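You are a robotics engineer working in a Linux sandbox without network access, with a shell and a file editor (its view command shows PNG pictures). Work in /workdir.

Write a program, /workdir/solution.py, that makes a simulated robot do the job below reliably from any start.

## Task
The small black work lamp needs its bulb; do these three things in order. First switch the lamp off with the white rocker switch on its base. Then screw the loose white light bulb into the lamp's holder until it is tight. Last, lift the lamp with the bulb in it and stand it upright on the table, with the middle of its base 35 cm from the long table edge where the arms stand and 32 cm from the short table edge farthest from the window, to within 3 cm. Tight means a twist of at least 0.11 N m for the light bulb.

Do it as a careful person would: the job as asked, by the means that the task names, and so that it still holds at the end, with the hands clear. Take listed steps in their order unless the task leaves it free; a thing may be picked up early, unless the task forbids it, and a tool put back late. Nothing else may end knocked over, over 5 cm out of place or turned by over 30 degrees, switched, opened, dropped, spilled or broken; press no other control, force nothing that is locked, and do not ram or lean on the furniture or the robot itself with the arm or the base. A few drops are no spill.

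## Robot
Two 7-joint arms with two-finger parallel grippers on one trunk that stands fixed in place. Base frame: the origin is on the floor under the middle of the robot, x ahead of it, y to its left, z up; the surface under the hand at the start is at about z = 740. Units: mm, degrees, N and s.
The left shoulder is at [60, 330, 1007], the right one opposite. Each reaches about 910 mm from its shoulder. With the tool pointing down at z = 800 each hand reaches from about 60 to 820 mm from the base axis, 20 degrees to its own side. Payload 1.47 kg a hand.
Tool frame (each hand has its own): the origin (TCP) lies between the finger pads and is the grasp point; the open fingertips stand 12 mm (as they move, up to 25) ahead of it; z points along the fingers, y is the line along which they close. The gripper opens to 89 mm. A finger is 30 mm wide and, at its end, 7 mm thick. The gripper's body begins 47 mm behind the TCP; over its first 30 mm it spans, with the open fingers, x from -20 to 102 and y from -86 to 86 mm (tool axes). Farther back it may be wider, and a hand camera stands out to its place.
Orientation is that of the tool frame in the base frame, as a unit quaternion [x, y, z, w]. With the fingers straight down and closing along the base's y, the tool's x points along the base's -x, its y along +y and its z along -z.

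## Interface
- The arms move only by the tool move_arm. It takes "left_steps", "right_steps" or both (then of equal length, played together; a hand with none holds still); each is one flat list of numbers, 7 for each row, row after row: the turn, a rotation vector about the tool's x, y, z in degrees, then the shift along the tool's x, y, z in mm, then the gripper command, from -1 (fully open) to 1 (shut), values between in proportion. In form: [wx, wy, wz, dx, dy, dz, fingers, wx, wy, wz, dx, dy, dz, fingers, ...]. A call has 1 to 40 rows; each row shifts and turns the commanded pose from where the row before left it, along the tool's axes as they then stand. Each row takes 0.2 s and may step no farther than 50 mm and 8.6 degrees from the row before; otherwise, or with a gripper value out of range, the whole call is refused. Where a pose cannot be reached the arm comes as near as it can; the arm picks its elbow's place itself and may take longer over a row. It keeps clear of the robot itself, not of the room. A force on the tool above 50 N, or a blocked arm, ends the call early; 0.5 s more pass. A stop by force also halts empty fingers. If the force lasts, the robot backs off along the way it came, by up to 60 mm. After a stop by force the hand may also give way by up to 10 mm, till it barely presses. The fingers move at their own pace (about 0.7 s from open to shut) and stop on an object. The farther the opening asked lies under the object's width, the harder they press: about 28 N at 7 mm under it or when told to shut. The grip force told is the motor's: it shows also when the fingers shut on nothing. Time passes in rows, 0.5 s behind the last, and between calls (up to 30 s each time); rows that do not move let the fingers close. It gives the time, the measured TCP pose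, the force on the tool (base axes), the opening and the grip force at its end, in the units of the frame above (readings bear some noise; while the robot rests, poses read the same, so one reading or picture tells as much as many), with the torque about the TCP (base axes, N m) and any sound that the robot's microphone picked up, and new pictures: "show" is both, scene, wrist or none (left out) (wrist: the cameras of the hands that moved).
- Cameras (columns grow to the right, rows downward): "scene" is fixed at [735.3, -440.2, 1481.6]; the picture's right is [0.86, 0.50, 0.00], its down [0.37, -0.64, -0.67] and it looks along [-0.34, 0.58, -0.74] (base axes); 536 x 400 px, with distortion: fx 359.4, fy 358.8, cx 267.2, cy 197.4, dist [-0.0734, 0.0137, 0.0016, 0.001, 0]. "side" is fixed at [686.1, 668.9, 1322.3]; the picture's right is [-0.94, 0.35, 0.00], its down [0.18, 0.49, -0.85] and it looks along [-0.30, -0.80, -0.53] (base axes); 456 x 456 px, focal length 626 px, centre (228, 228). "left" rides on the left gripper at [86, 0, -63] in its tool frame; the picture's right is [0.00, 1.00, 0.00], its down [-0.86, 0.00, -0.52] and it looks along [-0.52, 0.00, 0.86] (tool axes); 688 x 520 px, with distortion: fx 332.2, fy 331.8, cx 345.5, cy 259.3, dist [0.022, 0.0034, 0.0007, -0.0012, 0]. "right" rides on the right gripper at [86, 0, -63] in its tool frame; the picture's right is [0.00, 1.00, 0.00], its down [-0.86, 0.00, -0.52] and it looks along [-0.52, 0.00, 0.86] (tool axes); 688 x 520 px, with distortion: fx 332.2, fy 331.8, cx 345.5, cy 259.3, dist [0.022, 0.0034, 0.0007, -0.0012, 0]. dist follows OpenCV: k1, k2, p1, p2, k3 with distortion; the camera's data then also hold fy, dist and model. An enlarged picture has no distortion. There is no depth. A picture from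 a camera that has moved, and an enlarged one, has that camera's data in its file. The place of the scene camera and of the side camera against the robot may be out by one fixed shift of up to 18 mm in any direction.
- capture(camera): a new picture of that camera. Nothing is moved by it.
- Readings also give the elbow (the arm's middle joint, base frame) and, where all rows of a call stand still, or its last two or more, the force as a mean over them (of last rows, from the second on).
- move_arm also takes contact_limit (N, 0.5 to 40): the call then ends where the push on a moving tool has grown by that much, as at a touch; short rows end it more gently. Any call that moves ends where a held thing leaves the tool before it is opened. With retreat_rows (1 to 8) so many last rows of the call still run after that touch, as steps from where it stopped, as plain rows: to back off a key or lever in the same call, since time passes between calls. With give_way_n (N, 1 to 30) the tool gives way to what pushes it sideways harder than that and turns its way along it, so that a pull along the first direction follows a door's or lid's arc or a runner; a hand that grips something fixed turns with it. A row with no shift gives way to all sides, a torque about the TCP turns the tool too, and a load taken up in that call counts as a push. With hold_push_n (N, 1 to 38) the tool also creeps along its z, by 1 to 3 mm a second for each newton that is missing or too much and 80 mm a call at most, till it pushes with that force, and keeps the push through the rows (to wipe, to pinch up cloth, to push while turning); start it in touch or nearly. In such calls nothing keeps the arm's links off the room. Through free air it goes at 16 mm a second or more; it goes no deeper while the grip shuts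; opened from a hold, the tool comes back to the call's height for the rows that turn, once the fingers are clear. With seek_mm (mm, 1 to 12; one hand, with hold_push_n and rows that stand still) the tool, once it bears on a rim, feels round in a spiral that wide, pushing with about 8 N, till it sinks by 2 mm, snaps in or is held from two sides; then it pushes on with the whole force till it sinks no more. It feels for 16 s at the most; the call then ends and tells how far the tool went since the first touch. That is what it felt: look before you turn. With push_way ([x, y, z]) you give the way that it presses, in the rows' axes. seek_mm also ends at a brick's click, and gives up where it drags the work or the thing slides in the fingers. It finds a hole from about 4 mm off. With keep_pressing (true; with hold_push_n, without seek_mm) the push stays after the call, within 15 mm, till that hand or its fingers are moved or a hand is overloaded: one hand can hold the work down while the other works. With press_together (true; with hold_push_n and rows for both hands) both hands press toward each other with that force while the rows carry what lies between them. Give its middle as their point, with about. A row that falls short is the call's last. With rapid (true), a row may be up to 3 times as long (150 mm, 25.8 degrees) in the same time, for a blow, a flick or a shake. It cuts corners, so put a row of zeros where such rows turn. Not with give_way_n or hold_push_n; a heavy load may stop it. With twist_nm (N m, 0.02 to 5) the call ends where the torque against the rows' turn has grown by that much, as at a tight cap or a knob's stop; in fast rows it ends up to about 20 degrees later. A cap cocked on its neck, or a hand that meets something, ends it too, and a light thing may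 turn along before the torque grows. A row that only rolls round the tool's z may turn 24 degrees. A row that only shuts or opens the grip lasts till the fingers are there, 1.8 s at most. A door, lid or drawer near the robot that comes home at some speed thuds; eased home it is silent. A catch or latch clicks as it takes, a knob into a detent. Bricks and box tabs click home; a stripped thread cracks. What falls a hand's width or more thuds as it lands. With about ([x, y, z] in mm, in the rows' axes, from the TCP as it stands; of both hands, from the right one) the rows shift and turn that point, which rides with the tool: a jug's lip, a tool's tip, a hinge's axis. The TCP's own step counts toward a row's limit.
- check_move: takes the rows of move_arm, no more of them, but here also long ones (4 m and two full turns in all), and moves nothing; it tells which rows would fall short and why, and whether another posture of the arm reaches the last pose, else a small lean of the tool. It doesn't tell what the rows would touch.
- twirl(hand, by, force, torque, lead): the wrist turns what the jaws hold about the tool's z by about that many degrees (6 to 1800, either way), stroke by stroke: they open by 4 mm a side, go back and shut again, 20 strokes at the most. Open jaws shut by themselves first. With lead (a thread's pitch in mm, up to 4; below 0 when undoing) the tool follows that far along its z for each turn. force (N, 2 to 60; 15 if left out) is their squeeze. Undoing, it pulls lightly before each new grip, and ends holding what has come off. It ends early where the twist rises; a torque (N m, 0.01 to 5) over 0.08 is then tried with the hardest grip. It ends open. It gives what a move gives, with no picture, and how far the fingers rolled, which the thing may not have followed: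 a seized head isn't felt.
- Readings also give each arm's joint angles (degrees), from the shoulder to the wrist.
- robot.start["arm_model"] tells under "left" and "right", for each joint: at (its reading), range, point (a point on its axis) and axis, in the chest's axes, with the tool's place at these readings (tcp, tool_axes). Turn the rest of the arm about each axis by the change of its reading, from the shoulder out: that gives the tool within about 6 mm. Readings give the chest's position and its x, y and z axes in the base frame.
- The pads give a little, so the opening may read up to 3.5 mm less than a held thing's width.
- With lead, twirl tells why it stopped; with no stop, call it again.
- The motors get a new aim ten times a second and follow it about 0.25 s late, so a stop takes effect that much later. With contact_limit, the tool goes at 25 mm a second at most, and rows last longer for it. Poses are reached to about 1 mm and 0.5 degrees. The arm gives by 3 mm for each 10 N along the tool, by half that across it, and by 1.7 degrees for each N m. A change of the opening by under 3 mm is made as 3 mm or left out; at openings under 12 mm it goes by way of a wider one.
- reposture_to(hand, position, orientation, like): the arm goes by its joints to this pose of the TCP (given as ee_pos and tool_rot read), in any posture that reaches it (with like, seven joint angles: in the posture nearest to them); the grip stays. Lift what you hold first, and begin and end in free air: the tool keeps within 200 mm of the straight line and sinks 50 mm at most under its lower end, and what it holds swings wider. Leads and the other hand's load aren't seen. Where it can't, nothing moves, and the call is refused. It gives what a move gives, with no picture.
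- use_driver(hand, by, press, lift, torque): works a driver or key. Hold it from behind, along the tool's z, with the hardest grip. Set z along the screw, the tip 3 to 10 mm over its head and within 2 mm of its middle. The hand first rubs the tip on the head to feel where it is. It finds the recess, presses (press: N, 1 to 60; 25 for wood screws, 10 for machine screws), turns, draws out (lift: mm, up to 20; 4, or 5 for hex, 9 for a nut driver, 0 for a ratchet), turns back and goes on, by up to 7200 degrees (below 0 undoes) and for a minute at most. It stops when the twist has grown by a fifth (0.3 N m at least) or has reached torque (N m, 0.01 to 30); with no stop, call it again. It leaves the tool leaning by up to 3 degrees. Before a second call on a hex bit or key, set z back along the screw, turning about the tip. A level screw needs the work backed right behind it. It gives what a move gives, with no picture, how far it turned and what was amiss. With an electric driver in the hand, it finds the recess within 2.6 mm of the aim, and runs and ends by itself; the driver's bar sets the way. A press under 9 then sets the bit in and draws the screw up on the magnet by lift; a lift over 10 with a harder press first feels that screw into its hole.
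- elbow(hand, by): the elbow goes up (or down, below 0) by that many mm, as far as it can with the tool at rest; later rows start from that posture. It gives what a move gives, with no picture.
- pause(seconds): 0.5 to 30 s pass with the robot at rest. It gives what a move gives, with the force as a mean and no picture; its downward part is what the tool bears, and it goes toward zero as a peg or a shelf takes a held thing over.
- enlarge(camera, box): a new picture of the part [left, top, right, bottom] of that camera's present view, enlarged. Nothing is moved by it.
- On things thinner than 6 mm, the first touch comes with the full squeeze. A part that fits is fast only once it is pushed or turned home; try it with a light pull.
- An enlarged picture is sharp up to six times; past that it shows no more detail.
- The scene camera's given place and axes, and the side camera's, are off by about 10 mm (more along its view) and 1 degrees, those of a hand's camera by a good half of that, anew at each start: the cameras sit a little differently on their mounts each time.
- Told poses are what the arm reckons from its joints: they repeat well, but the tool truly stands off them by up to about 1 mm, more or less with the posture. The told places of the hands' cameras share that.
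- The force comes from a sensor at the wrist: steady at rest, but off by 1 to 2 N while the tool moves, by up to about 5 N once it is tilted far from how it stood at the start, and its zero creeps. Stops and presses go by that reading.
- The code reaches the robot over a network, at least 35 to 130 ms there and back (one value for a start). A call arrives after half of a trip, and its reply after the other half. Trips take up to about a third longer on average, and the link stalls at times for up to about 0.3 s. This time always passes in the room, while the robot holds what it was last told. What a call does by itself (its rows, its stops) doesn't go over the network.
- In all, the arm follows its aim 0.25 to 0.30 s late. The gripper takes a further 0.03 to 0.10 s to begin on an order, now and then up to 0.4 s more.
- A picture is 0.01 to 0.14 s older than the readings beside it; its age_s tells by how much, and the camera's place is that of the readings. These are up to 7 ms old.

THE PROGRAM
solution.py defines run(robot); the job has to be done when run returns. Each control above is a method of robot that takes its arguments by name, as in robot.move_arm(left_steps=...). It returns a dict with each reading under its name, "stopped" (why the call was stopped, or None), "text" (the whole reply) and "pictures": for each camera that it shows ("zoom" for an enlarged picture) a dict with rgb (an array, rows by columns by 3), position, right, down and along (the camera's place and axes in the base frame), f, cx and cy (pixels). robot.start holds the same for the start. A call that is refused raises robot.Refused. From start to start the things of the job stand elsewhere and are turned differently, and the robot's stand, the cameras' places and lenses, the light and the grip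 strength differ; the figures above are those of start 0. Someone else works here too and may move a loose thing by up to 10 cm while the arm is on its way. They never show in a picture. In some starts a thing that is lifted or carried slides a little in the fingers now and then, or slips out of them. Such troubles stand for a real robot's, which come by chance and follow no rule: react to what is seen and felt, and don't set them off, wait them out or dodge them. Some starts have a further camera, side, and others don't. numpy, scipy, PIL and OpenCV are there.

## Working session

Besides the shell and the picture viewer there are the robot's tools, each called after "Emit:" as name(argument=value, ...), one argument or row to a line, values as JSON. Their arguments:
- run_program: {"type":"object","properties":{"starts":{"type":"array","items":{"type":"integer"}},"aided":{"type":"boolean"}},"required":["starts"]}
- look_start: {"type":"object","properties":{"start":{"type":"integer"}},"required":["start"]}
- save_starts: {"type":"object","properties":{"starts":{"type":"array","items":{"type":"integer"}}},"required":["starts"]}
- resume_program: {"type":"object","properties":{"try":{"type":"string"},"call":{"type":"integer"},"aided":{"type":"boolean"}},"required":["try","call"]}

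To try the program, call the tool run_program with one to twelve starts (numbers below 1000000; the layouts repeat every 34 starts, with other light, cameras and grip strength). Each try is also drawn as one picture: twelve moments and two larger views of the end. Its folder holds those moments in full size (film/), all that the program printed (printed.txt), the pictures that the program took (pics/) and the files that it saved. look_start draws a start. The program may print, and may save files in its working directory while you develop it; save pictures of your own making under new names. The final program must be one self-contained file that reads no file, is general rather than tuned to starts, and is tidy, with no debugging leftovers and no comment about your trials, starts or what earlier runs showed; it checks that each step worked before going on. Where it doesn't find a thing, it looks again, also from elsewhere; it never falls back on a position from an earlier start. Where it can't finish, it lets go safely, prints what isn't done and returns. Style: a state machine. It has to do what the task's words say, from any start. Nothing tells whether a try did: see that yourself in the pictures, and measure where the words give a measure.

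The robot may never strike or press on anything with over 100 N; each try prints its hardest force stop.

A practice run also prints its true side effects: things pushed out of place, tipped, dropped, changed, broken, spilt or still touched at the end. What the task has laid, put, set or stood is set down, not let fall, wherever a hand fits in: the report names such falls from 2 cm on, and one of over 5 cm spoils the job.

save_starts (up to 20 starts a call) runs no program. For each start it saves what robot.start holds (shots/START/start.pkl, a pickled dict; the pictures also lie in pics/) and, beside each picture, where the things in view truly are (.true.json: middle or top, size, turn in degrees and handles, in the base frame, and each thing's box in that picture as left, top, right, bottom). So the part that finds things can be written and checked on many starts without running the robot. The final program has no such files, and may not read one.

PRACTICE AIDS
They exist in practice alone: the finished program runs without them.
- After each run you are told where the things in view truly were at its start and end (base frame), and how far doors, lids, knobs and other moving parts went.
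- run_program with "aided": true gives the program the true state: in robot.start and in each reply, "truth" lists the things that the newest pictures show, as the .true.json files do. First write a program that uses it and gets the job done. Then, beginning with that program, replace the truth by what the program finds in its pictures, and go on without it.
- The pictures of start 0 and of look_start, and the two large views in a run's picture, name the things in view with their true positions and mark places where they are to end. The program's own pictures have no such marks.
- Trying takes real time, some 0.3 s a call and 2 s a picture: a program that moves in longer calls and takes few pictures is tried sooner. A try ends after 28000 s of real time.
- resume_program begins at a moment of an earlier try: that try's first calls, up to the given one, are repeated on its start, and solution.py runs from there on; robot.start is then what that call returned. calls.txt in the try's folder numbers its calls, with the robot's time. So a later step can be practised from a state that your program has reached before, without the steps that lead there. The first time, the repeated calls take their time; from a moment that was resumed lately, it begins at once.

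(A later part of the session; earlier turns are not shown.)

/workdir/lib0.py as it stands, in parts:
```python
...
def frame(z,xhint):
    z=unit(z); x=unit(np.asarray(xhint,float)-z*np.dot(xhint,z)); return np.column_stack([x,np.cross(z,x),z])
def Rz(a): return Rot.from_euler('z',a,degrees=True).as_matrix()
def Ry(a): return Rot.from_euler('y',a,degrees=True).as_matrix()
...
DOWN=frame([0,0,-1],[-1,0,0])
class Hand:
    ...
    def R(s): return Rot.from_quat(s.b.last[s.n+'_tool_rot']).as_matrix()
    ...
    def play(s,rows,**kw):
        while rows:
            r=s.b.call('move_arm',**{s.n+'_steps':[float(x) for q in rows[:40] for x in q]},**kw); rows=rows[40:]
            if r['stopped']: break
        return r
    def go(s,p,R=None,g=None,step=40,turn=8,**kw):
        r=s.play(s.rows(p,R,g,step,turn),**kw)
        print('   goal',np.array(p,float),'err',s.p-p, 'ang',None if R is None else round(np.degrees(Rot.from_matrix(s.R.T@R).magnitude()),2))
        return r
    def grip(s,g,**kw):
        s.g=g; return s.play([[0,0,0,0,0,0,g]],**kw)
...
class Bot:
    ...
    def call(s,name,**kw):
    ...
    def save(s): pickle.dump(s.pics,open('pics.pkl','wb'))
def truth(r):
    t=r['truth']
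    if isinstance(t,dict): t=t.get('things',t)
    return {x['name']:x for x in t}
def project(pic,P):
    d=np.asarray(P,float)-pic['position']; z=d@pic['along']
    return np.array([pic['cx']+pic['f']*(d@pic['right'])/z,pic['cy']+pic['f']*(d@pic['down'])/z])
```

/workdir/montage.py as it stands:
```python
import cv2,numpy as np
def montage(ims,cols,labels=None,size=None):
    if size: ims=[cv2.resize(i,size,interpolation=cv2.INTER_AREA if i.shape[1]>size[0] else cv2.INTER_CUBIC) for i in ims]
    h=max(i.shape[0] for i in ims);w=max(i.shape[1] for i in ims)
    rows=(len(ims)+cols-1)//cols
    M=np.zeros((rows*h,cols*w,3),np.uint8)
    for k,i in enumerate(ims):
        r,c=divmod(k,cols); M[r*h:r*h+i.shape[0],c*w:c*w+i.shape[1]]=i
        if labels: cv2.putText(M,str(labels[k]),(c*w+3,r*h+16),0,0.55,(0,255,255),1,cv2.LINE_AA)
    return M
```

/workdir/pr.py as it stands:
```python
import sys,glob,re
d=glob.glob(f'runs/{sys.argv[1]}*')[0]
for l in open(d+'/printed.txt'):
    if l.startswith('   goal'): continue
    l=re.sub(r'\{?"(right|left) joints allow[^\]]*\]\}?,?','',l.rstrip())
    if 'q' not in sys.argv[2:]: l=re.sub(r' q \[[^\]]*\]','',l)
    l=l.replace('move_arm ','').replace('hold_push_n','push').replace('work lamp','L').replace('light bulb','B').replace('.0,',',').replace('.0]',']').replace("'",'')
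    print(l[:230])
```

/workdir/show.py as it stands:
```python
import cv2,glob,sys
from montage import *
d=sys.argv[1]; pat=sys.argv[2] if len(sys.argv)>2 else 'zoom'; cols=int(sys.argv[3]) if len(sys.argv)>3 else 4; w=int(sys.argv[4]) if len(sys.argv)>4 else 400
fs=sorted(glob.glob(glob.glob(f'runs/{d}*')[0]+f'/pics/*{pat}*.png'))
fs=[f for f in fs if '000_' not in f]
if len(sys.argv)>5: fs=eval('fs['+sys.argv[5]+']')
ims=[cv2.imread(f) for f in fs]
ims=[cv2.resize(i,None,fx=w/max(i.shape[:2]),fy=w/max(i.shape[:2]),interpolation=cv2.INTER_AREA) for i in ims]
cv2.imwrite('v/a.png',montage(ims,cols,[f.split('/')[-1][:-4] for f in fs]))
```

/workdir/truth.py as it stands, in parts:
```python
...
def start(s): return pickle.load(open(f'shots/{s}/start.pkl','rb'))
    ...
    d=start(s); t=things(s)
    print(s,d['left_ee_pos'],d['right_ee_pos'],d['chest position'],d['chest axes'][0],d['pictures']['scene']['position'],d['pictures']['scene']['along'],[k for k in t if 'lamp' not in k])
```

Emit:
resume_program(
  try="006_start3",
  call=106,
  aided=true,
)

```text
start 3: the program ran to its end; ended at 166 s after 40 calls; force stops 0; side effects: bulb is still touched; picture: runs/008_start3/film.png
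truly, at the start (base frame, mm): lamp switch middle [577.0, 79.0, 758.0], turned to 10.0 degrees (shut -10.0, open 10.0); work lamp middle [599.0, 89.0, 790.0], turned -70.0 degrees; table corner top [630.0, -70.0, 740.0], turned -90.0 degrees; lamp plug middle [630.0, 234.0, 806.0], turned 0.0 degrees; light bulb middle [600.0, -50.0, 792.0], turned -90.0 degrees; lamp cord middle [557.0, 195.0, 746.0]; memory stick middle [627.0, -140.0, 744.0], turned -10.0 degrees; memory stick middle [635.0, -171.0, 744.0], turned -1.0 degrees; memory stick middle [627.0, -201.0, 744.0], turned 8.0 degrees; fan speed button middle [817.0, -64.0, 1073.0], slid to -0.0 (shut 0.0, open 2.0); reset button middle [822.0, -87.0, 1074.0], slid to -0.0 (shut 0.0, open 2.0); power button middle [821.0, -33.0, 1073.0], slid to -0.0 (shut 0.0, open 2.0)
truly, at the end (base frame, mm): lamp switch middle [576.0, 100.0, 758.0], turned to -10.0 degrees (shut -10.0, open 10.0); work lamp middle [599.0, 92.0, 790.0], turned -113.0 degrees; table corner top [630.0, -70.0, 740.0], turned -90.0 degrees; light bulb middle [599.0, 92.0, 868.0], turned -133.0 degrees; lamp plug middle [630.0, 234.0, 806.0], turned 0.0 degrees; lamp cord middle [575.0, 209.0, 746.0]; bit case lid middle [749.0, 236.0, 759.0], turned to -0.0 degrees (shut 0.0, open 150.0); bit case middle [748.0, 236.0, 748.0], turned -50.0 degrees; memory stick middle [627.0, -140.0, 744.0], turned -10.0 degrees; cable tie middle [815.0, 211.0, 742.0], turned -90.0 degrees; memory stick middle [635.0, -171.0, 744.0], turned -1.0 degrees; power button middle [821.0, -33.0, 1073.0], slid to -0.0 (shut 0.0, open 2.0); memory stick middle [627.0, -201.0, 744.0], turned 8.0 degrees; fan speed button middle [817.0, -64.0, 1073.0], slid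 to -0.0 (shut 0.0, open 2.0); reset button middle [822.0, -87.0, 1074.0], slid to -0.0 (shut 0.0, open 2.0); screwdriver middle [955.0, 231.0, 754.0], turned 62.0 degrees
truly, parts that move: lamp switch turns from -10 (shut) to 10 (open) degrees: 10 at the start, -10 to 10 on the way, -10 at the end; fan speed button slides from 0 (shut) to 2 (open) mm: -0 at the start, -0 to -0 on the way, -0 at the end; reset button slides from 0 (shut) to 2 (open) mm: -0 at the start, -0 to -0 on the way, -0 at the end; power button slides from 0 (shut) to 2 (open) mm: -0 at the start, -0 to -0 on the way, -0 at the end; bit case lid turns from 0 (shut) to 150 (open) degrees: -0 at the start, -0 to -0 on the way, -0 at the end
1 q [58.3, 55.8, -41.1, 56.9, 34.2, 76.7, 70.0]   {"right joints allow a turn about the tool's z of": [110.0, -260.0]}
      {'work lamp': ([600.0, 93.0, 790.0], -113.0, 0), 'light bulb': ([600.0, 93.0, 868.0], -133.0, 0)} []
move_arm right {} t 157.6 [601.5, 91.3, 879.4] F [2.8, 2.6, 10.4] T [-0.06, 0.04, 0.11] w 58.4 24.4 q [59.2, 57.1, -43.7, 56.3, 36.4, 77.6, 72.6]   {"right joints allow a turn about the tool's z of": [110.0, -270.0]}
      {'work lamp': ([600.0, 92.0, 790.0], -115.0, 0), 'light bulb': ([600.0, 92.0, 868.0], -135.0, 0)} []
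move_arm right {} t 159.0 [601.6, 91.3, 879.4] F [2.7, 2.5, 10.3] T [-0.04, 0.04, 0.08] w 58.4 24.0 q [59.2, 57.1, -43.7, 56.4, 36.4, 77.6, 72.7]   {"right joints allow a turn about the tool's z of": [110.0, -260.0]}
      {'work lamp': ([600.0, 92.0, 790.0], -115.0, 0), 'light bulb': ([600.0, 92.0, 868.0], -135.0, 0)} []
move_arm right {} t 160.4 [601.3, 91.4, 879.2] F [1.8, 2.7, 10.9] T [-0.14, 0.02, -0.07] w 58.4 24.4 q [59.2, 56.9, -43.5, 56.7, 36.5, 77.4, 72.1]   {"right joints allow a turn about the tool's z of": [110.0, -260.0]}
      {'work lamp': ([600.0, 92.0, 790.0], -114.0, 0), 'light bulb': ([600.0, 92.0, 868.0], -134.0, 0)} []
move_arm right {} t 161.8 [601.3, 91.4, 879.2] F [1.0, 2.1, 10.8] T [0.01, -0.02, -0.18] w 58.4 23.6 q [59.0, 57.1, -43.4, 56.3, 36.3, 77.6, 72.0]   {"right joints allow a turn about the tool's z of": [110.0, -260.0]}
      {'work lamp': ([600.0, 92.0, 790.0], -114.0, 0), 'light bulb': ([600.0, 92.0, 868.0], -134.0, 0)} []
move_arm right {} t 163.3 [601.1, 91.4, 879.0] F [1.6, 2.5, 10.8] T [-0.04, 0.07, -0.11] w 58.4 24.0 q [59.3, 56.8, -43.5, 56.8, 36.2, 77.2, 71.4]   {"right joints allow a turn about the tool's z of": [110.0, -260.0]}
      {'work lamp': ([600.0, 92.0, 790.0], -114.0, 0), 'light bulb': ([600.0, 92.0, 868.0], -134.0, 0)} []
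move_arm right {} t 164.7 [600.8, 91.2, 878.9] F [0.7, 2.4, 10.9] T [-0.12, -0.03, -0.12] w 58.0 24.2 q [59.2, 56.8, -43.3, 56.8, 36.2, 77.2, 70.8]   {"right joints allow a turn about the tool's z of": [110.0, -260.0]}
      {'work lamp': ([599.0, 92.0, 790.0], -113.0, 0), 'light bulb': ([599.0, 92.0, 868.0], -133.0, 0)} []
move_arm right {} t 166.1 [600.7, 91.2, 878.9] F [0.8, 2.2, 10.7] T [0.02, -0.02, -0.19] w 58.0 23.9 q [59.1, 57.0, -43.2, 56.5, 36.0, 77.5, 70.7]   {"right joints allow a turn about the tool's z of": [110.0, -260.0]}
      {'work lamp': ([599.0, 92.0, 790.0], -113.0, 0), 'light bulb': ([599.0, 92.0, 868.0], -133.0, 0)} []
```

```bash
cd /workdir; python3 pr.py 008 | tail -n +2 | paste - - | sed 's/right {} t//; s/  */ /g' | cut -c1-190
```

```text
 112.0 [601.7, 89.5, 886] F [1.8, 0, 9.5] T [-0.2, -0.03, 0.06] w 53.6 28.0 	 {L: ([600, 89, 790], -73, 0), B: ([600, 89, 868], -70, 0)} []
 113.5 [601.7, 89.4, 886] F [1.9, 0, 9.5] T [-0.22, -0.05, 0.08] w 53.6 27.3 	 {L: ([600, 89, 790], -73, 0), B: ([600, 89, 868], -72, 0)} []
 115.0 [601.7, 89.4, 885.9] F [2.2, 0.1, 9.4] T [-0.22, -0.02, 0.09] w 53.6 27.9 	 {L: ([600, 89, 790], -73, 0), B: ([600, 89, 868], -74, 0)} []
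 116.4 [601.7, 89.3, 885.9] F [2.3, -0.1, 9.9] T [-0.21, -0.03, 0.11] w 53.6 28.2 	 {L: ([600, 89, 790], -73, 0), B: ([600, 89, 868], -76, 0)} []
 117.8 [601.7, 89.3, 885.9] F [2.1, -0.2, 10.1] T [-0.03, 0.06, 0.1] w 53.6 27.8 	 {L: ([600, 89, 790], -74, 0), B: ([600, 89, 868], -78, 0)} []
 119.2 [601.7, 89.2, 885.9] F [2, 0.2, 9.8] T [-0.2, -0.01, 0.13] w 53.6 28.0 	 {L: ([600, 89, 790], -74, 0), B: ([600, 89, 868], -80, 0)} []
 120.6 [601.5, 88.9, 886] F [1.6, 0.2, 9.7] T [-0.2, -0.04, 0.15] w 53.6 27.9 	 {L: ([600, 89, 790], -74, 0), B: ([600, 89, 868], -82, 0)} []
 122.0 [601.5, 89, 885.9] F [1.8, 0, 9.8] T [-0.04, 0.03, 0.15] w 53.6 28.2 	 {L: ([600, 89, 790], -74, 0), B: ([600, 89, 868], -84, 0)} []
 123.5 [601.5, 88.8, 885.9] F [1.9, 0.1, 9.9] T [-0.21, -0.02, 0.18] w 53.6 27.6 	 {L: ([600, 89, 790], -74, 0), B: ([600, 89, 868], -86, 0)} []
 124.9 [601.5, 88.8, 885.9] F [1.9, 0, 9.5] T [-0.22, -0.01, 0.18] w 53.6 27.8 	 {L: ([600, 89, 790], -74, 0), B: ([600, 89, 868], -87, 0)} []
 126.3 [601.5, 88.8, 885.9] F [2, -0.2, 9.8] T [-0.23, -0.01, 0.19] w 53.6 27.8 	 {L: ([600, 89, 790], -74, 0), B: ([600, 89, 868], -89, 0)} []
 127.7 [601.4, 88.7, 885.8] F [1.8, -0.5, 9.7] T [-0.18, -0.01, 0.19] w 53.6 27.8 	 {L: ([600, 89, 790], -74, 0), B: ([600, 89, 868], -91, 0)} []
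 129.1 [601.4, 88.6, 885.8] F [2.2, -0.6, 9.6] T [-0.18, 0.05, 0.17] w 53.6 28.0 	 {L: ([600, 89, 790], -74, 0), B: ([600, 89, 868], -94, 0)} []
 130.5 [601, 89, 885.8] F [-0.5, -1.8, 9.1] T [-0.18, 0.01, 0.24] w 53.6 27.6 	 {L: ([599, 89, 790], -75, 0), B: ([599, 89, 868], -95, 0)} []
 131.9 [600.5, 89.9, 885.8] F [-1.1, -0.1, 9] T [-0.33, 0.03, 0.23] w 53.6 27.4 	 {L: ([599, 90, 790], -77, 0), B: ([599, 90, 868], -98, 0)} []
 133.4 [600.2, 89.7, 885.7] F [0.3, -0.3, 8.8] T [-0.12, 0.02, 0.27] w 53.6 27.5 	 {L: ([599, 90, 790], -79, 0), B: ([599, 90, 868], -100, 0)} []
 134.8 [599.9, 90.6, 885.8] F [-3.1, -0.8, 9.3] T [0.01, -0.01, 0.18] w 53.6 28.2 	 {L: ([598, 91, 790], -81, 0), B: ([598, 91, 868], -101, 0)} []
 136.2 [599.9, 90.5, 885.8] F [0.3, 0.8, 8.7] T [-0.11, 0.02, 0.3] w 53.6 28.1 	 {L: ([598, 91, 790], -83, 0), B: ([598, 91, 868], -103, 0)} []
 137.6 [599.9, 90.3, 885.8] F [-0.5, -0.2, 8.8] T [0, 0, 0.27] w 53.6 28.2 	 {L: ([598, 91, 790], -85, 0), B: ([598, 91, 868], -105, 0)} []
 139.0 [599.6, 91, 885.8] F [-1.6, 0.6, 8.9] T [-0.02, -0.03, 0.2] w 53.6 27.8 	 {L: ([598, 91, 790], -87, 0), B: ([598, 91, 868], -107, 0)} []
 140.4 [599.9, 90.8, 885.8] F [-0.5, 0.6, 8.8] T [-0.02, 0.02, 0.32] w 53.6 28.1 	 {L: ([598, 91, 790], -89, 0), B: ([598, 91, 868], -109, 0)} []
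 141.9 [600.1, 90.5, 885.8] F [-0.1, 0.1, 8.6] T [-0.04, -0.01, 0.34] w 53.6 27.6 	 {L: ([599, 91, 790], -91, 0), B: ([599, 91, 868], -111, 0)} []
 143.3 [600.2, 90.1, 885.8] F [-0.2, -0.1, 8.7] T [-0.03, 0.03, 0.36] w 53.6 27.6 	 {L: ([599, 91, 790], -93, 0), B: ([599, 91, 868], -113, 0)} []
 144.7 [600.1, 89.9, 885.7] F [-0.4, 0.3, 8.5] T [-0.04, 0.01, 0.27] w 53.6 28.1 	 {L: ([599, 90, 790], -95, 0), B: ([599, 90, 868], -115, 0)} []
 146.3 [600, 90.6, 885.5] F [-0.7, 0.2, 9.9] T [-0.03, -0.01, 0.38] w 53.6 27.8 	 {L: ([599, 91, 790], -98, 0), B: ([599, 91, 868], -118, 0)} []
 147.9 [599.9, 90.9, 885.4] F [-1, -0.3, 11.4] T [-0.06, 0.01, 0.41] w 53.6 27.4 	 {L: ([599, 91, 790], -100, 0), B: ([599, 91, 868], -121, 0)} []
 149.5 [600.2, 91.4, 885.4] F [-1.6, 0.3, 12.3] T [-0.04, 0.02, 0.38] w 53.6 27.6 	 {L: ([599, 92, 790], -103, 0), B: ([599, 92, 868], -123, 0)} []
 151.2 [600.3, 91.5, 885.2] F [-1.8, 0.2, 13.5] T [0.06, -0.1, 0.39] w 53.6 28.0 	 {L: ([599, 92, 790], -105, 0), B: ([599, 92, 868], -126, 0)} []
 152.8 [600.3, 91.8, 885] F [-1.9, 0.4, 14.8] T [-0.02, -0.04, 0.42] w 53.6 28.1 	 {L: ([599, 93, 790], -108, 0), B: ([599, 93, 868], -128, 0)} []
 154.4 [600.5, 92.2, 884.6] F [-1.1, 1.1, 14.5] T [-0.05, -0.01, 0.41] w 53.6 28.0 	 {L: ([599, 93, 790], -110, 0), B: ([599, 93, 868], -130, 0)} []
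 156.0 [601.1, 92.1, 883.2] F [0.7, 2.7, 14.4] T [-0.01, -0.04, 0.42] w 55.6 26.1 	 {L: ([600, 93, 790], -113, 0), B: ([600, 93, 868], -133, 0)} []
 157.6 [601.5, 91.3, 879.4] F [2.8, 2.6, 10.4] T [-0.06, 0.04, 0.11] w 58.4 24.4 	 {L: ([600, 92, 790], -115, 0), B: ([600, 92, 868], -135, 0)} []
 159.0 [601.6, 91.3, 879.4] F [2.7, 2.5, 10.3] T [-0.04, 0.04, 0.08] w 58.4 24.0 	 {L: ([600, 92, 790], -115, 0), B: ([600, 92, 868], -135, 0)} []
 160.4 [601.3, 91.4, 879.2] F [1.8, 2.7, 10.9] T [-0.14, 0.02, -0.07] w 58.4 24.4 	 {L: ([600, 92, 790], -114, 0), B: ([600, 92, 868], -134, 0)} []
 161.8 [601.3, 91.4, 879.2] F [1, 2.1, 10.8] T [0.01, -0.02, -0.18] w 58.4 23.6 	 {L: ([600, 92, 790], -114, 0), B: ([600, 92, 868], -134, 0)} []
 163.3 [601.1, 91.4, 879] F [1.6, 2.5, 10.8] T [-0.04, 0.07, -0.11] w 58.4 24.0 	 {L: ([600, 92, 790], -114, 0), B: ([600, 92, 868], -134, 0)} []
 164.7 [600.8, 91.2, 878.9] F [0.7, 2.4, 10.9] T [-0.12, -0.03, -0.12] w 58.0 24.2 	 {L: ([599, 92, 790], -113, 0), B: ([599, 92, 868], -133, 0)} []
 166.1 [600.7, 91.2, 878.9] F [0.8, 2.2, 10.7] T [0.02, -0.02, -0.19] w 58.0 23.9 	 {L: ([599, 92, 790], -113, 0), B: ([599, 92, 868], -133, 0)} []
```

```bash
cd /workdir; cat > exp4.py <<'E'
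def run(robot):
    b=Bot(robot); R=b.Rh; L=b.L
    s=robot.start['pictures']['side']
    L.go([250,450,1100],DOWN)
    P=s['position']+s['along']*760-s['down']*20
    def shot():
        u=project(s,R.p-R.R[:,2]*90)
        b.call('enlarge',camera='side',box=[int(u[0]-130),int(u[1]-130),int(u[0]+130),int(u[1]+130)])
    A=frame(s['down'],s['right'])
    R.go(P+[0,0,30],DOWN); R.go(P,A); shot()
    R.grip(1); shot()
    R.go(P,A@Rz(90)); shot()
    R.grip(-0.2); shot()
    R.grip(-1); shot()
    b.save()
E
cat lib0.py exp4.py > solution.py
```

```text
(no output)
```

Emit:
run_program(
  starts=[0],
  aided=true,
)

```text
start 0: the program ran to its end; ended at 15 s after 12 calls; force stops 0; side effects: none; picture: runs/009_start0/film.png
truly, at the start (base frame, mm): lamp switch middle [586.0, 141.0, 758.0], turned to 10.0 degrees (shut -10.0, open 10.0); work lamp middle [564.0, 130.0, 790.0], turned 112.0 degrees; table corner top [580.0, -70.0, 740.0], turned -90.0 degrees; light bulb middle [550.0, -50.0, 792.0], turned -90.0 degrees; lamp plug middle [580.0, 234.0, 806.0], turned 0.0 degrees; memory stick middle [577.0, -140.0, 744.0], turned -10.0 degrees; memory stick middle [585.0, -171.0, 744.0], turned -1.0 degrees; memory stick middle [577.0, -201.0, 744.0], turned 8.0 degrees; fan speed button middle [767.0, -64.0, 1073.0], slid to -0.0 (shut 0.0, open 2.0); reset button middle [772.0, -87.0, 1074.0], slid to -0.0 (shut 0.0, open 2.0); power button middle [771.0, -33.0, 1073.0], slid to -0.0 (shut 0.0, open 2.0); lamp cord middle [570.0, 170.0, 749.0]; tester switch middle [612.0, -355.0, 771.0], turned to -10.0 degrees (shut -10.0, open 10.0)
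truly, at the end (base frame, mm): lamp switch middle [586.0, 141.0, 758.0], turned to 10.0 degrees (shut -10.0, open 10.0); work lamp middle [564.0, 130.0, 790.0], turned 112.0 degrees; table corner top [580.0, -70.0, 740.0], turned -90.0 degrees; light bulb middle [550.0, -50.0, 792.0], turned -90.0 degrees; lamp plug middle [580.0, 234.0, 806.0], turned 0.0 degrees; lamp cord middle [570.0, 170.0, 749.0]; memory stick middle [577.0, -140.0, 744.0], turned -10.0 degrees; memory stick middle [585.0, -171.0, 744.0], turned -1.0 degrees; memory stick middle [577.0, -201.0, 744.0], turned 8.0 degrees; power button middle [771.0, -33.0, 1073.0], slid to -0.0 (shut 0.0, open 2.0); bit case lid middle [699.0, 236.0, 759.0], turned to -0.0 degrees (shut 0.0, open 150.0); fan speed button middle [767.0, -64.0, 1073.0], slid to -0.0 (shut 0.0, open 2.0); bit case middle [698.0, 236.0, 748.0], turned -50.0 degrees; reset button middle [772.0, -87.0, 1074.0], slid to -0.0 (shut 0.0, open 2.0); cable tie middle [765.0, 211.0, 742.0], turned -90.0 degrees
truly, parts that move: lamp switch turns from -10 (shut) to 10 (open) degrees: 10 at the start, 10 to 10 on the way, 10 at the end; fan speed button slides from 0 (shut) to 2 (open) mm: -0 at the start, -0 to -0 on the way, -0 at the end; reset button slides from 0 (shut) to 2 (open) mm: -0 at the start, -0 to -0 on the way, -0 at the end; power button slides from 0 (shut) to 2 (open) mm: -0 at the start, -0 to -0 on the way, -0 at the end; tester switch turns from -10 (shut) to 10 (open) degrees: -10 at the start, -10 to -10 on the way, -10 at the end; bit case lid turns from 0 (shut) to 150 (open) degrees: -0 at the start, -0 to -0 on the way, -0 at the end
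move_arm left {} t 2.0 [250.2, 450.2, 1099.8] F [0.2, 0.0, -0.4] T [-0.01, 0.03, -0.01] w 88.7 0.1 q [45.9, -70.9, -30.8, 129.9, -32.1, 114.3, -159.7]   {"left joints allow a turn about the tool's z of": [70.0, -360.0]}
   goal [ 250.  450. 1100.] err [ 0.2  0.2 -0.2] ang 0.11
move_arm right {} t 4.6 [456.2, 53.3, 971.0] F [0.2, -0.3, -0.2] T [0.04, 0.03, 0.0] w 88.7 0.2 q [56.3, 16.0, -14.0, 96.5, 4.1, 68.0, -138.7]   {"right joints allow a turn about the tool's z of": [340.0, -40.0]}
   goal [456.09  53.41 969.78] err [ 0.11 -0.11  1.22] ang 0.16
move_arm right {} t 7.1 [455.2, 54.2, 938.6] F [-0.4, -0.9, 0.2] T [0.12, -0.04, 0.0] w 88.7 0.0 q [52.8, 3.1, -10.5, 128.5, 38.2, 24.1, -149.0]   {"right joints allow a turn about the tool's z of": [320.0, -20.0]}
   goal [456.09  53.41 939.78] err [-0.89  0.79 -1.18] ang 0.26
move_arm right {} t 8.9 [455.4, 54.0, 938.6] F [-0.1, -1.2, 0.5] T [0.12, 0.0, 0.02] w 0.0 22.3 q [52.8, 3.1, -10.5, 128.5, 38.2, 24.1, -149.1]   {"right joints allow a turn about the tool's z of": [320.0, -20.0]}
move_arm right {} t 12.0 [456.7, 53.7, 939.8] F [-0.4, -1.1, 0.2] T [0.13, -0.03, 0.0] w 0.0 23.1 q [53.6, 3.2, -11.7, 128.0, 36.9, 24.9, -57.9]   {"right joints allow a turn about the tool's z of": [230.0, -110.0]}
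   goal [456.09  53.41 939.78] err [0.61 0.29 0.02] ang 0.31
move_arm right {} t 13.3 [456.4, 53.6, 939.7] F [-0.3, -1.2, 0.6] T [0.12, -0.01, 0.0] w 53.3 0.0 q [53.6, 3.1, -11.5, 128.3, 37.3, 24.5, -58.4]   {"right joints allow a turn about the tool's z of": [230.0, -110.0]}
move_arm right {} t 14.7 [456.4, 53.6, 939.7] F [-0.1, -1.1, 0.4] T [0.11, 0.01, 0.01] w 88.7 0.1 q [53.6, 3.1, -11.5, 128.3, 37.3, 24.5, -58.4]   {"right joints allow a turn about the tool's z of": [230.0, -110.0]}
```

```bash
cd /workdir; cat > g.py <<'E'
import pickle,cv2,numpy as np
from lib0 import *
from montage import *
P=pickle.load(open('runs/009_start0/pics.pkl','rb'))
ims=[]
for k,p in enumerate(P):
    st=p['state'];R=Rot.from_quat(st['right_tool_rot']).as_matrix();t=np.array(st['right_ee_pos'])
    ax=0 if k<2 else 1
    u,v=np.meshgrid(np.arange(-130,130,.4),np.arange(-270,50,.4))
    W=t+u[...,None]*R[:,ax]+v[...,None]*R[:,2]
    d=W-p['position'];z=d@p['along']
    im=cv2.remap(p['rgb'][...,::-1].copy(),(p['cx']+p['f']*(d@p['right'])/z).astype('f4'),(p['cy']+p['f']*(d@p['down'])/z).astype('f4'),1)
    im=(255*(im/255.)**.6).astype('u1')
    for a in range(-120,130,20):
        x=int((a+130)/.4); cv2.line(im,(x,0),(x,800),(0,0,255) if a==0 else (255,200,0),1); cv2.putText(im,str(a),(x+1,795),0,.35,(0,0,255))
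    for a in range(-260,50,20):
        y=int((a+270)/.4); cv2.line(im,(0,y),(650,y),(0,0,255) if a==0 else (255,200,0),1); cv2.putText(im,str(a),(0,y-2),0,.35,(0,0,255))
    ims.append(im); print(st['right_width'])
cv2.imwrite('v/a.png',montage([ims[1],ims[2],ims[4]],3))
E
python3 g.py
```

```text
88.7
0.0
0.0
53.3
88.7
```

View /workdir/v/a.png

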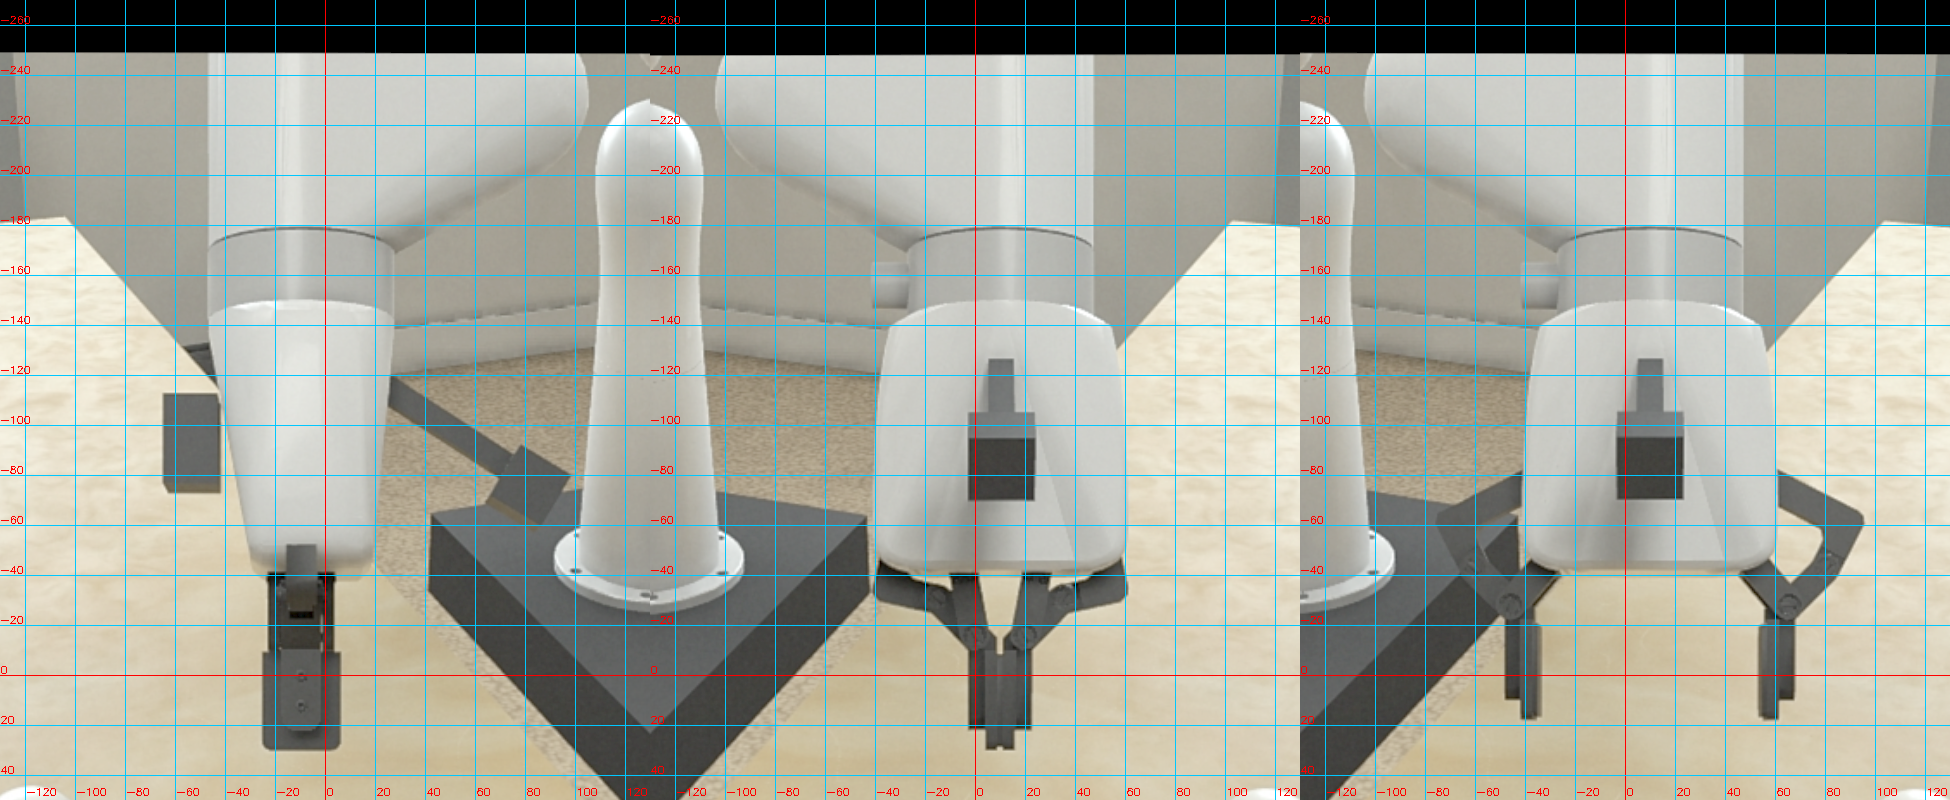

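```bash
cd /workdir; cat > exp5.py <<'E'
def tilted(az,tilt):
    return Rz(az-180)@Ry(-tilt)@DOWN
def run(robot):
    b=Bot(robot); R=b.Rh; L=b.L
    def info(r):
        T=truth(r) if r.get('truth') else {}
        print('     ',{k:(v['centre'],v.get('yaw'),v.get('tilt')) for k,v in T.items() if k in('work lamp','light bulb')}, [l for l in r['text'].split('\n') if not l.startswith(('left','right_','chest','clock','right joints'))])
        return T
    def shot(c,P,half=70):
        p=b.call('capture',camera=c)['pictures'][c]; u=project(p,P)
        b.call('enlarge',camera=c,box=[int(u[0]-half),int(u[1]-half),int(u[0]+half),int(u[1]+half)])
    T=info(b.call('capture',camera='scene')); lamp=np.array(T['work lamp']['centre'])
    R.g=-1
    R.play([[0,0,-20,0,0,0,-1]]*9)
    R.go([450,0,1000],DOWN)
    for az in (170,190,210,230,250,270):
        A=tilted(az,55); P=np.array([*lamp[:2],818])
        rows=R.rows(P-A[:,2]*100,A,step=500,turn=30)+R.rows(P,A,frm=(P-A[:,2]*100,A))
        print(az,robot.check_move(right_steps=[float(x) for q in rows for x in q])['text'])
    A=tilted(230,55); back=-A[:,2]*[1,1,0]/np.hypot(*A[:2,2])
    R.go(P+back*110+[0,0,60],A); R.go(P+back*110,A)
    shot('right',lamp+[0,0,0],110); shot('right',lamp+[0,0,-25],70)
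    R.go(P,A,step=15,contact_limit=5)
    shot('side',lamp,120)
    R.grip(1); b.call('pause',seconds=1)
    R.go(P+[0,0,25],A,step=8); info(b.call('pause',seconds=1))
    shot('right',lamp,150)
    G=np.array([630,-30,818.]); B=tilted(190,55)
    for k in range(1,5):
        R.go(P+(G-P)*k/4+[0,0,25],tilted(230-10*k,55),step=10); info(b.call('pause',seconds=.5))
    R.go(G-[0,0,5],B,step=3,contact_limit=5); info(b.call('pause',seconds=.5))
    shot('side',G,120)
    R.grip(-1)
    R.go(G-B[:,2]*[1,1,0]*140,B,step=20)
    shot('right',G-[0,0,20],120)
    info(b.call('capture',camera='scene'))
    b.save()
E
cat lib0.py exp5.py > solution.py
```

```text
(no output)
```

Emit:
resume_program(
  try="006_start3",
  call=113,
  aided=true,
)

```text
start 3: the program crashed; ended at 134 s after 18 calls; force stops 0; side effects: none; picture: runs/010_start3/film.png
truly, at the start (base frame, mm): lamp switch middle [577.0, 79.0, 758.0], turned to 10.0 degrees (shut -10.0, open 10.0); work lamp middle [599.0, 89.0, 790.0], turned -70.0 degrees; table corner top [630.0, -70.0, 740.0], turned -90.0 degrees; lamp plug middle [630.0, 234.0, 806.0], turned 0.0 degrees; light bulb middle [600.0, -50.0, 792.0], turned -90.0 degrees; lamp cord middle [557.0, 195.0, 746.0]; memory stick middle [627.0, -140.0, 744.0], turned -10.0 degrees; memory stick middle [635.0, -171.0, 744.0], turned -1.0 degrees; memory stick middle [627.0, -201.0, 744.0], turned 8.0 degrees; fan speed button middle [817.0, -64.0, 1073.0], slid to -0.0 (shut 0.0, open 2.0); reset button middle [822.0, -87.0, 1074.0], slid to -0.0 (shut 0.0, open 2.0); power button middle [821.0, -33.0, 1073.0], slid to -0.0 (shut 0.0, open 2.0)
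truly, at the end (base frame, mm): lamp switch middle [576.0, 80.0, 758.0], turned to -10.0 degrees (shut -10.0, open 10.0); work lamp middle [600.0, 88.0, 790.0], turned -75.0 degrees; table corner top [630.0, -70.0, 740.0], turned -90.0 degrees; light bulb middle [600.0, 88.0, 868.0], turned -90.0 degrees; lamp cord middle [559.0, 197.0, 746.0]; lamp plug middle [630.0, 234.0, 806.0], turned 0.0 degrees; bit case lid middle [749.0, 236.0, 759.0], turned to -0.0 degrees (shut 0.0, open 150.0); bit case middle [748.0, 236.0, 748.0], turned -50.0 degrees; memory stick middle [627.0, -140.0, 744.0], turned -10.0 degrees; cable tie middle [815.0, 211.0, 742.0], turned -90.0 degrees; memory stick middle [635.0, -171.0, 744.0], turned -1.0 degrees; memory stick middle [627.0, -201.0, 744.0], turned 8.0 degrees; power button middle [821.0, -33.0, 1073.0], slid to -0.0 (shut 0.0, open 2.0); screwdriver middle [955.0, 231.0, 754.0], turned 62.0 degrees; fan speed button middle [817.0, -64.0, 1073.0], slid to -0.0 (shut 0.0, open 2.0); reset button middle [822.0, -87.0, 1074.0], slid to -0.0 (shut 0.0, open 2.0)
truly, parts that move: lamp switch turns from -10 (shut) to 10 (open) degrees: 10 at the start, -10 to 10 on the way, -10 at the end; fan speed button slides from 0 (shut) to 2 (open) mm: -0 at the start, -0 to -0 on the way, -0 at the end; reset button slides from 0 (shut) to 2 (open) mm: -0 at the start, -0 to -0 on the way, -0 at the end; power button slides from 0 (shut) to 2 (open) mm: -0 at the start, -0 to -0 on the way, -0 at the end; bit case lid turns from 0 (shut) to 150 (open) degrees: -0 at the start, -0 to -0 on the way, -0 at the end; tester switch turns from -10 (shut) to 10 (open) degrees: -10 at the start, -10 to -10 on the way, -10 at the end
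f": [330.0, -30.0]}
move_arm right {} t 122.6 [449.7, 0.5, 1000.3] F [-0.1, 0.0, 0.1] T [0.0, -0.02, 0.0] w 88.8 0.1 q [51.6, 6.8, -11.9, 103.5, 1.5, 69.7, -141.0]   {"right joints allow a turn about the tool's z of": [320.0, -30.0]}
   goal [ 450.    0. 1000.] err [-0.3  0.5  0.3] ang 0.28
170 every row is in reach
190 every row is in reach
210 every row is in reach
230 every row is in reach
250 right hand would fall short: row 3, 4, 5 (row 3: joint 7 at its end (1 is at the shoulder); short by 5.0 mm and 2.0 degrees; another posture of the arm reaches the last pose)
270 right hand would fall short: row 4, 5, 6, 7 (row 4: joint 7 at its end (1 is at the shoulder); short by 51.0 mm and 27.0 degrees; another posture of the arm reaches the last pose)
move_arm right {} t 127.5 [530.2, 2.1, 877.7] F [0.3, 1.1, 0.0] T [-0.09, 0.04, -0.02] w 88.8 0.1 q [-41.5, 50.0, 70.8, 123.2, -142.8, 13.2, -89.3]   {"right joints allow a turn about the tool's z of": [320.0, -130.0]}
   goal [529.29   3.74 878.  ] err [ 0.91 -1.64 -0.3 ] ang 0.5
move_arm right {} t 128.6 [528.9, 4.6, 817.7] F [0.0, 0.6, -0.2] T [-0.03, -0.01, -0.02] w 88.8 0.0 q [-38.9, 61.0, 66.8, 122.0, -153.0, 18.2, -88.4]   {"right joints allow a turn about the tool's z of": [320.0, -120.0]}
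   goal [529.29   3.74 818.  ] err [-0.39  0.86 -0.3 ] ang 0.37
move_arm right {'contact_limit': 5} t 133.9 [599.6, 88.2, 818.5] F [0.1, 0.0, 0.1] T [-0.01, 0.02, 0.04] w 88.8 0.1 q [-17.7, 64.4, 58.2, 98.8, -139.4, 13.8, -96.9]   {"right joints allow a turn about the tool's z of": [320.0, -130.0]}
   goal [600.  88. 818.] err [-0.4  0.2  0.5] ang 0.3
Traceback (most recent call last):
  File "solution.py", line 87, in run
    shot('side',lamp,120)
    ~~~~^^^^^^^^^^^^^^^^^
  File "solution.py", line 74, in shot
    b.call('enlarge',camera=c,box=[int(u[0]-half),int(u[1]-half),int(u[0]+half),int(u[1]+half)])
    ~~~~~~^^^^^^^^^^^^^^^^^^^^^^^^^^^^^^^^^^^^^^^^^^^^^^^^^^^^^^^^^^^^^^^^^^^^^^^^^^^^^^^^^^^^^^
  File "solution.py", line 46, in call
    r=getattr(s.robot,name)(**kw)
Refused: 502 is not a number from 0 to 456
```

```bash
cd /workdir; python3 pr.py 010 q | cut -c1-200; python3 show.py 010 zoom 3 560
```

```text
      {L: ([600, 88, 790], -75, 0), B: ([600, 88, 868], -90, 0)} [taken]
right {} t 120.8 [601, 88.7, 949.2] F [0.1, 0.3, -0.8] T [-0.03, 0.02, -0.01] w 88.8 0.1 q [41.4, 50.8, -8.6, 45.1, 6.7, 84.5, -145.2]   
right {} t 122.6 [449.7, 0.5, 1000.3] F [-0.1, 0, 0.1] T [0, -0.02, 0] w 88.8 0.1 q [51.6, 6.8, -11.9, 103.5, 1.5, 69.7, -141]   
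170 every row is in reach
190 every row is in reach
210 every row is in reach
230 every row is in reach
250 right hand would fall short: row 3, 4, 5 (row 3: joint 7 at its end (1 is at the shoulder); short by 5.0 mm and 2.0 degrees; another posture of the arm reaches the last pose)
270 right hand would fall short: row 4, 5, 6, 7 (row 4: joint 7 at its end (1 is at the shoulder); short by 51.0 mm and 27.0 degrees; another posture of the arm reaches the last pose)
right {} t 127.5 [530.2, 2.1, 877.7] F [0.3, 1.1, 0] T [-0.09, 0.04, -0.02] w 88.8 0.1 q [-41.5, 50, 70.8, 123.2, -142.8, 13.2, -89.3]   
right {} t 128.6 [528.9, 4.6, 817.7] F [0, 0.6, -0.2] T [-0.03, -0.01, -0.02] w 88.8 0.0 q [-38.9, 61, 66.8, 122, -153, 18.2, -88.4]   
right {contact_limit: 5} t 133.9 [599.6, 88.2, 818.5] F [0.1, 0, 0.1] T [-0.01, 0.02, 0.04] w 88.8 0.1 q [-17.7, 64.4, 58.2, 98.8, -139.4, 13.8, -96.9]   
Traceback (most recent call last):
  File "solution.py", line 87, in run
    shot(side,lamp,120)
    ~~~~^^^^^^^^^^^^^^^^^
  File "solution.py", line 74, in shot
    b.call(enlarge,camera=c,box=[int(u[0]-half),int(u[1]-half),int(u[0]+half),int(u[1]+half)])
    ~~~~~~^^^^^^^^^^^^^^^^^^^^^^^^^^^^^^^^^^^^^^^^^^^^^^^^^^^^^^^^^^^^^^^^^^^^^^^^^^^^^^^^^^^^^^
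  File "solution.py", line 46, in call
    r=getattr(s.robot,name)(**kw)
Refused: 502 is not a number from 0 to 456
```

View /workdir/v/a.png

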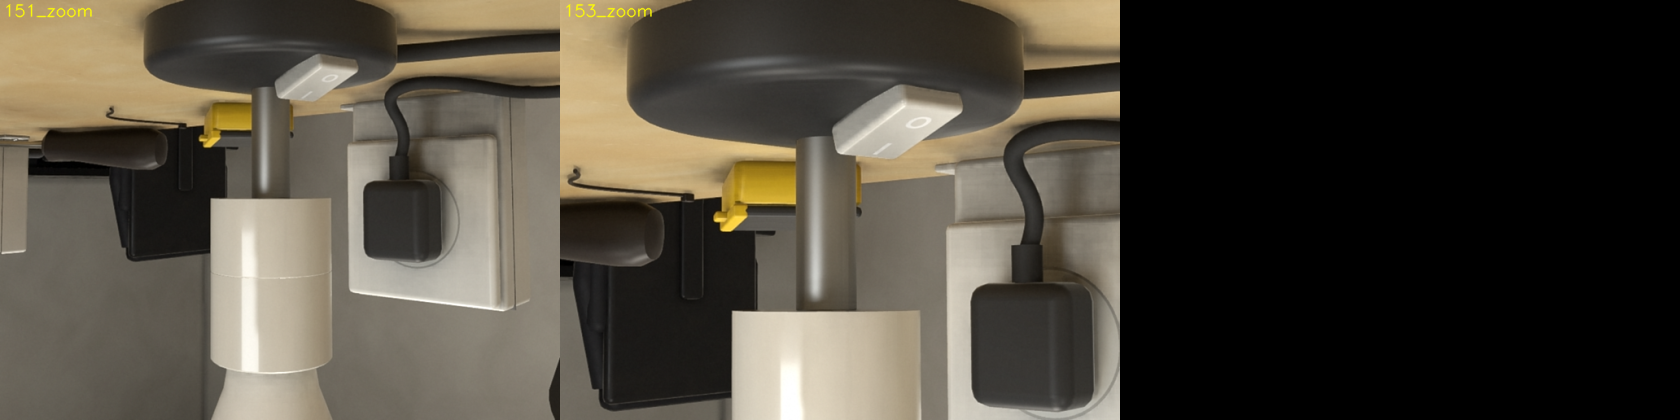

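```bash
cd /workdir; python3 - <<'E'
s=open('exp5.py').read()
s=s.replace("b.call('enlarge',camera=c,box=[int(u[0]-half),int(u[1]-half),int(u[0]+half),int(u[1]+half)])","u=np.clip(u,half,np.array(p['rgb'].shape[1::-1])-half); b.call('enlarge',camera=c,box=[int(u[0]-half),int(u[1]-half),int(u[0]+half),int(u[1]+half)])")
s=s.replace("for az in (170,190,210,230,250,270):","P=np.array([*lamp[:2],818])\n    for az in ():")
open('exp5.py','w').write(s)
E
cat lib0.py exp5.py > solution.py
```

```text
(no output)
```

Emit:
resume_program(
  try="006_start3",
  call=113,
  aided=true,
)

```text
start 3: the program ran to its end; ended at 157 s after 35 calls; force stops 0; side effects: none; picture: runs/011_start3/film.png
truly, at the start (base frame, mm): lamp switch middle [577.0, 79.0, 758.0], turned to 10.0 degrees (shut -10.0, open 10.0); work lamp middle [599.0, 89.0, 790.0], turned -70.0 degrees; table corner top [630.0, -70.0, 740.0], turned -90.0 degrees; lamp plug middle [630.0, 234.0, 806.0], turned 0.0 degrees; light bulb middle [600.0, -50.0, 792.0], turned -90.0 degrees; lamp cord middle [557.0, 195.0, 746.0]; memory stick middle [627.0, -140.0, 744.0], turned -10.0 degrees; memory stick middle [635.0, -171.0, 744.0], turned -1.0 degrees; memory stick middle [627.0, -201.0, 744.0], turned 8.0 degrees; fan speed button middle [817.0, -64.0, 1073.0], slid to -0.0 (shut 0.0, open 2.0); reset button middle [822.0, -87.0, 1074.0], slid to -0.0 (shut 0.0, open 2.0); power button middle [821.0, -33.0, 1073.0], slid to -0.0 (shut 0.0, open 2.0)
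truly, at the end (base frame, mm): lamp switch middle [605.0, -21.0, 758.0], turned to -10.0 degrees (shut -10.0, open 10.0); work lamp middle [629.0, -29.0, 790.0], turned -115.0 degrees; table corner top [630.0, -70.0, 740.0], turned -90.0 degrees; light bulb middle [629.0, -29.0, 868.0], turned -129.0 degrees; memory stick middle [627.0, -140.0, 744.0], turned -10.0 degrees; memory stick middle [635.0, -171.0, 744.0], turned -1.0 degrees; memory stick middle [627.0, -201.0, 744.0], turned 8.0 degrees; lamp cord middle [591.0, 131.0, 746.0]; lamp plug middle [630.0, 234.0, 806.0], turned 0.0 degrees; tester switch middle [662.0, -355.0, 771.0], turned to -10.0 degrees (shut -10.0, open 10.0); bit case lid middle [749.0, 236.0, 759.0], turned to -0.0 degrees (shut 0.0, open 150.0); bit case middle [748.0, 236.0, 748.0], turned -50.0 degrees; fan tester middle [675.0, -402.0, 758.0], turned -90.0 degrees; speed dial middle [664.0, -404.0, 777.0], turned to 0.0 degrees (shut 0.0, open 270.0); fan speed button middle [817.0, -64.0, 1073.0], slid to -0.0 (shut 0.0, open 2.0); power button middle [821.0, -33.0, 1073.0], slid to -0.0 (shut 0.0, open 2.0)
truly, parts that move: lamp switch turns from -10 (shut) to 10 (open) degrees: 10 at the start, -10 to 10 on the way, -10 at the end; fan speed button slides from 0 (shut) to 2 (open) mm: -0 at the start, -0 to -0 on the way, -0 at the end; reset button slides from 0 (shut) to 2 (open) mm: -0 at the start, -0 to -0 on the way, -0 at the end; power button slides from 0 (shut) to 2 (open) mm: -0 at the start, -0 to -0 on the way, -0 at the end; bit case lid turns from 0 (shut) to 150 (open) degrees: -0 at the start, -0 to -0 on the way, -0 at the end; tester switch turns from -10 (shut) to 10 (open) degrees: -10 at the start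, -10 to -10 on the way, -10 at the end; speed dial turns from 0 (shut) to 270 (open) degrees: 0 at the start, 0 to 0 on the way, 0 at the end
 40.8, -75.7]   {"right joints allow a turn about the tool's z of": [290.0, -190.0]}
   goal [622.5  -0.5 843. ] err [ 0.  -0.2  0.4] ang 0.25
pause right {'seconds': 0.5} t 147.3 [622.6, -0.7, 843.2] F [-0.5, 0.7, -6.3] T [-0.04, -0.02, 0.0] w 36.4 28.2 q [-26.6, 53.2, 64.3, 114.8, -135.3, 40.8, -75.7]   {}
      {'work lamp': ([622.0, -1.0, 815.0], -105.0, 0), 'light bulb': ([622.0, 0.0, 893.0], -119.0, 0)} []
move_arm right {} t 148.7 [629.6, -29.9, 842.8] F [-0.3, 0.9, -6.0] T [-0.05, 0.02, 0.0] w 36.4 27.7 q [-26.8, 51.5, 65.0, 117.2, -131.7, 49.9, -70.4]   {"right joints allow a turn about the tool's z of": [290.0, -120.0]}
   goal [630. -30. 843.] err [-0.4  0.1 -0.2] ang 0.33
pause right {'seconds': 0.5} t 149.8 [630.0, -29.9, 843.2] F [-0.4, 0.9, -6.2] T [-0.05, 0.0, 0.0] w 36.4 28.0 q [-26.9, 51.4, 65.0, 117.1, -131.6, 49.8, -70.5]   {}
      {'work lamp': ([629.0, -30.0, 815.0], -115.0, 0), 'light bulb': ([629.0, -30.0, 893.0], -130.0, 0)} []
move_arm right {'contact_limit': 5} t 152.7 [629.5, -29.3, 818.3] F [-0.1, 1.3, -3.4] T [-0.06, 0.0, 0.02] w 36.4 27.9 q [-24.9, 53.7, 62.1, 116.5, -135.5, 50.1, -67.9] STOP stopped in row 11 (right hand): the force on the tool changed by as much as was asked; the commanded pose now lies on the row's line, as far along as the tool got {"right joints allow a turn about the tool's z of": [290.0, -210.0], 'stopped in row 11 (right hand)': "the force on the tool changed by as much as was asked; the commanded pose now lies on the row's line, as far along as the tool got"}
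   goal [630. -30. 813.] err [-0.5  0.7  5.3] ang 0.17
pause right {'seconds': 0.5} t 153.7 [629.4, -29.4, 818.3] F [-0.7, 1.0, -4.0] T [-0.02, -0.02, 0.03] w 36.4 28.0 q [-25.0, 53.7, 62.1, 116.5, -135.5, 50.1, -68.0]   {}
      {'work lamp': ([629.0, -29.0, 790.0], -115.0, 0), 'light bulb': ([629.0, -29.0, 868.0], -129.0, 0)} []
move_arm right {} t 155.1 [630.3, -29.9, 818.6] F [-0.1, 0.5, -0.3] T [-0.03, -0.05, -0.04] w 88.8 0.1 q [-24.9, 53.6, 62.0, 116.4, -135.4, 50.0, -68.0]   {"right joints allow a turn about the tool's z of": [290.0, -210.0]}
move_arm right {} t 157.0 [516.5, -50.1, 818.3] F [0.2, 0.6, -0.1] T [-0.04, 0.0, -0.03] w 88.8 0.1 q [-33.5, 42.9, 70.7, 138.9, -135.4, 57.2, -55.5]   {"right joints allow a turn about the tool's z of": [280.0, -140.0]}
   goal [517.06 -49.91 818.  ] err [-0.56 -0.19  0.3 ] ang 0.26
      {'work lamp': ([629.0, -29.0, 790.0], -115.0, 0), 'light bulb': ([629.0, -29.0, 868.0], -129.0, 0)} ['taken']
```

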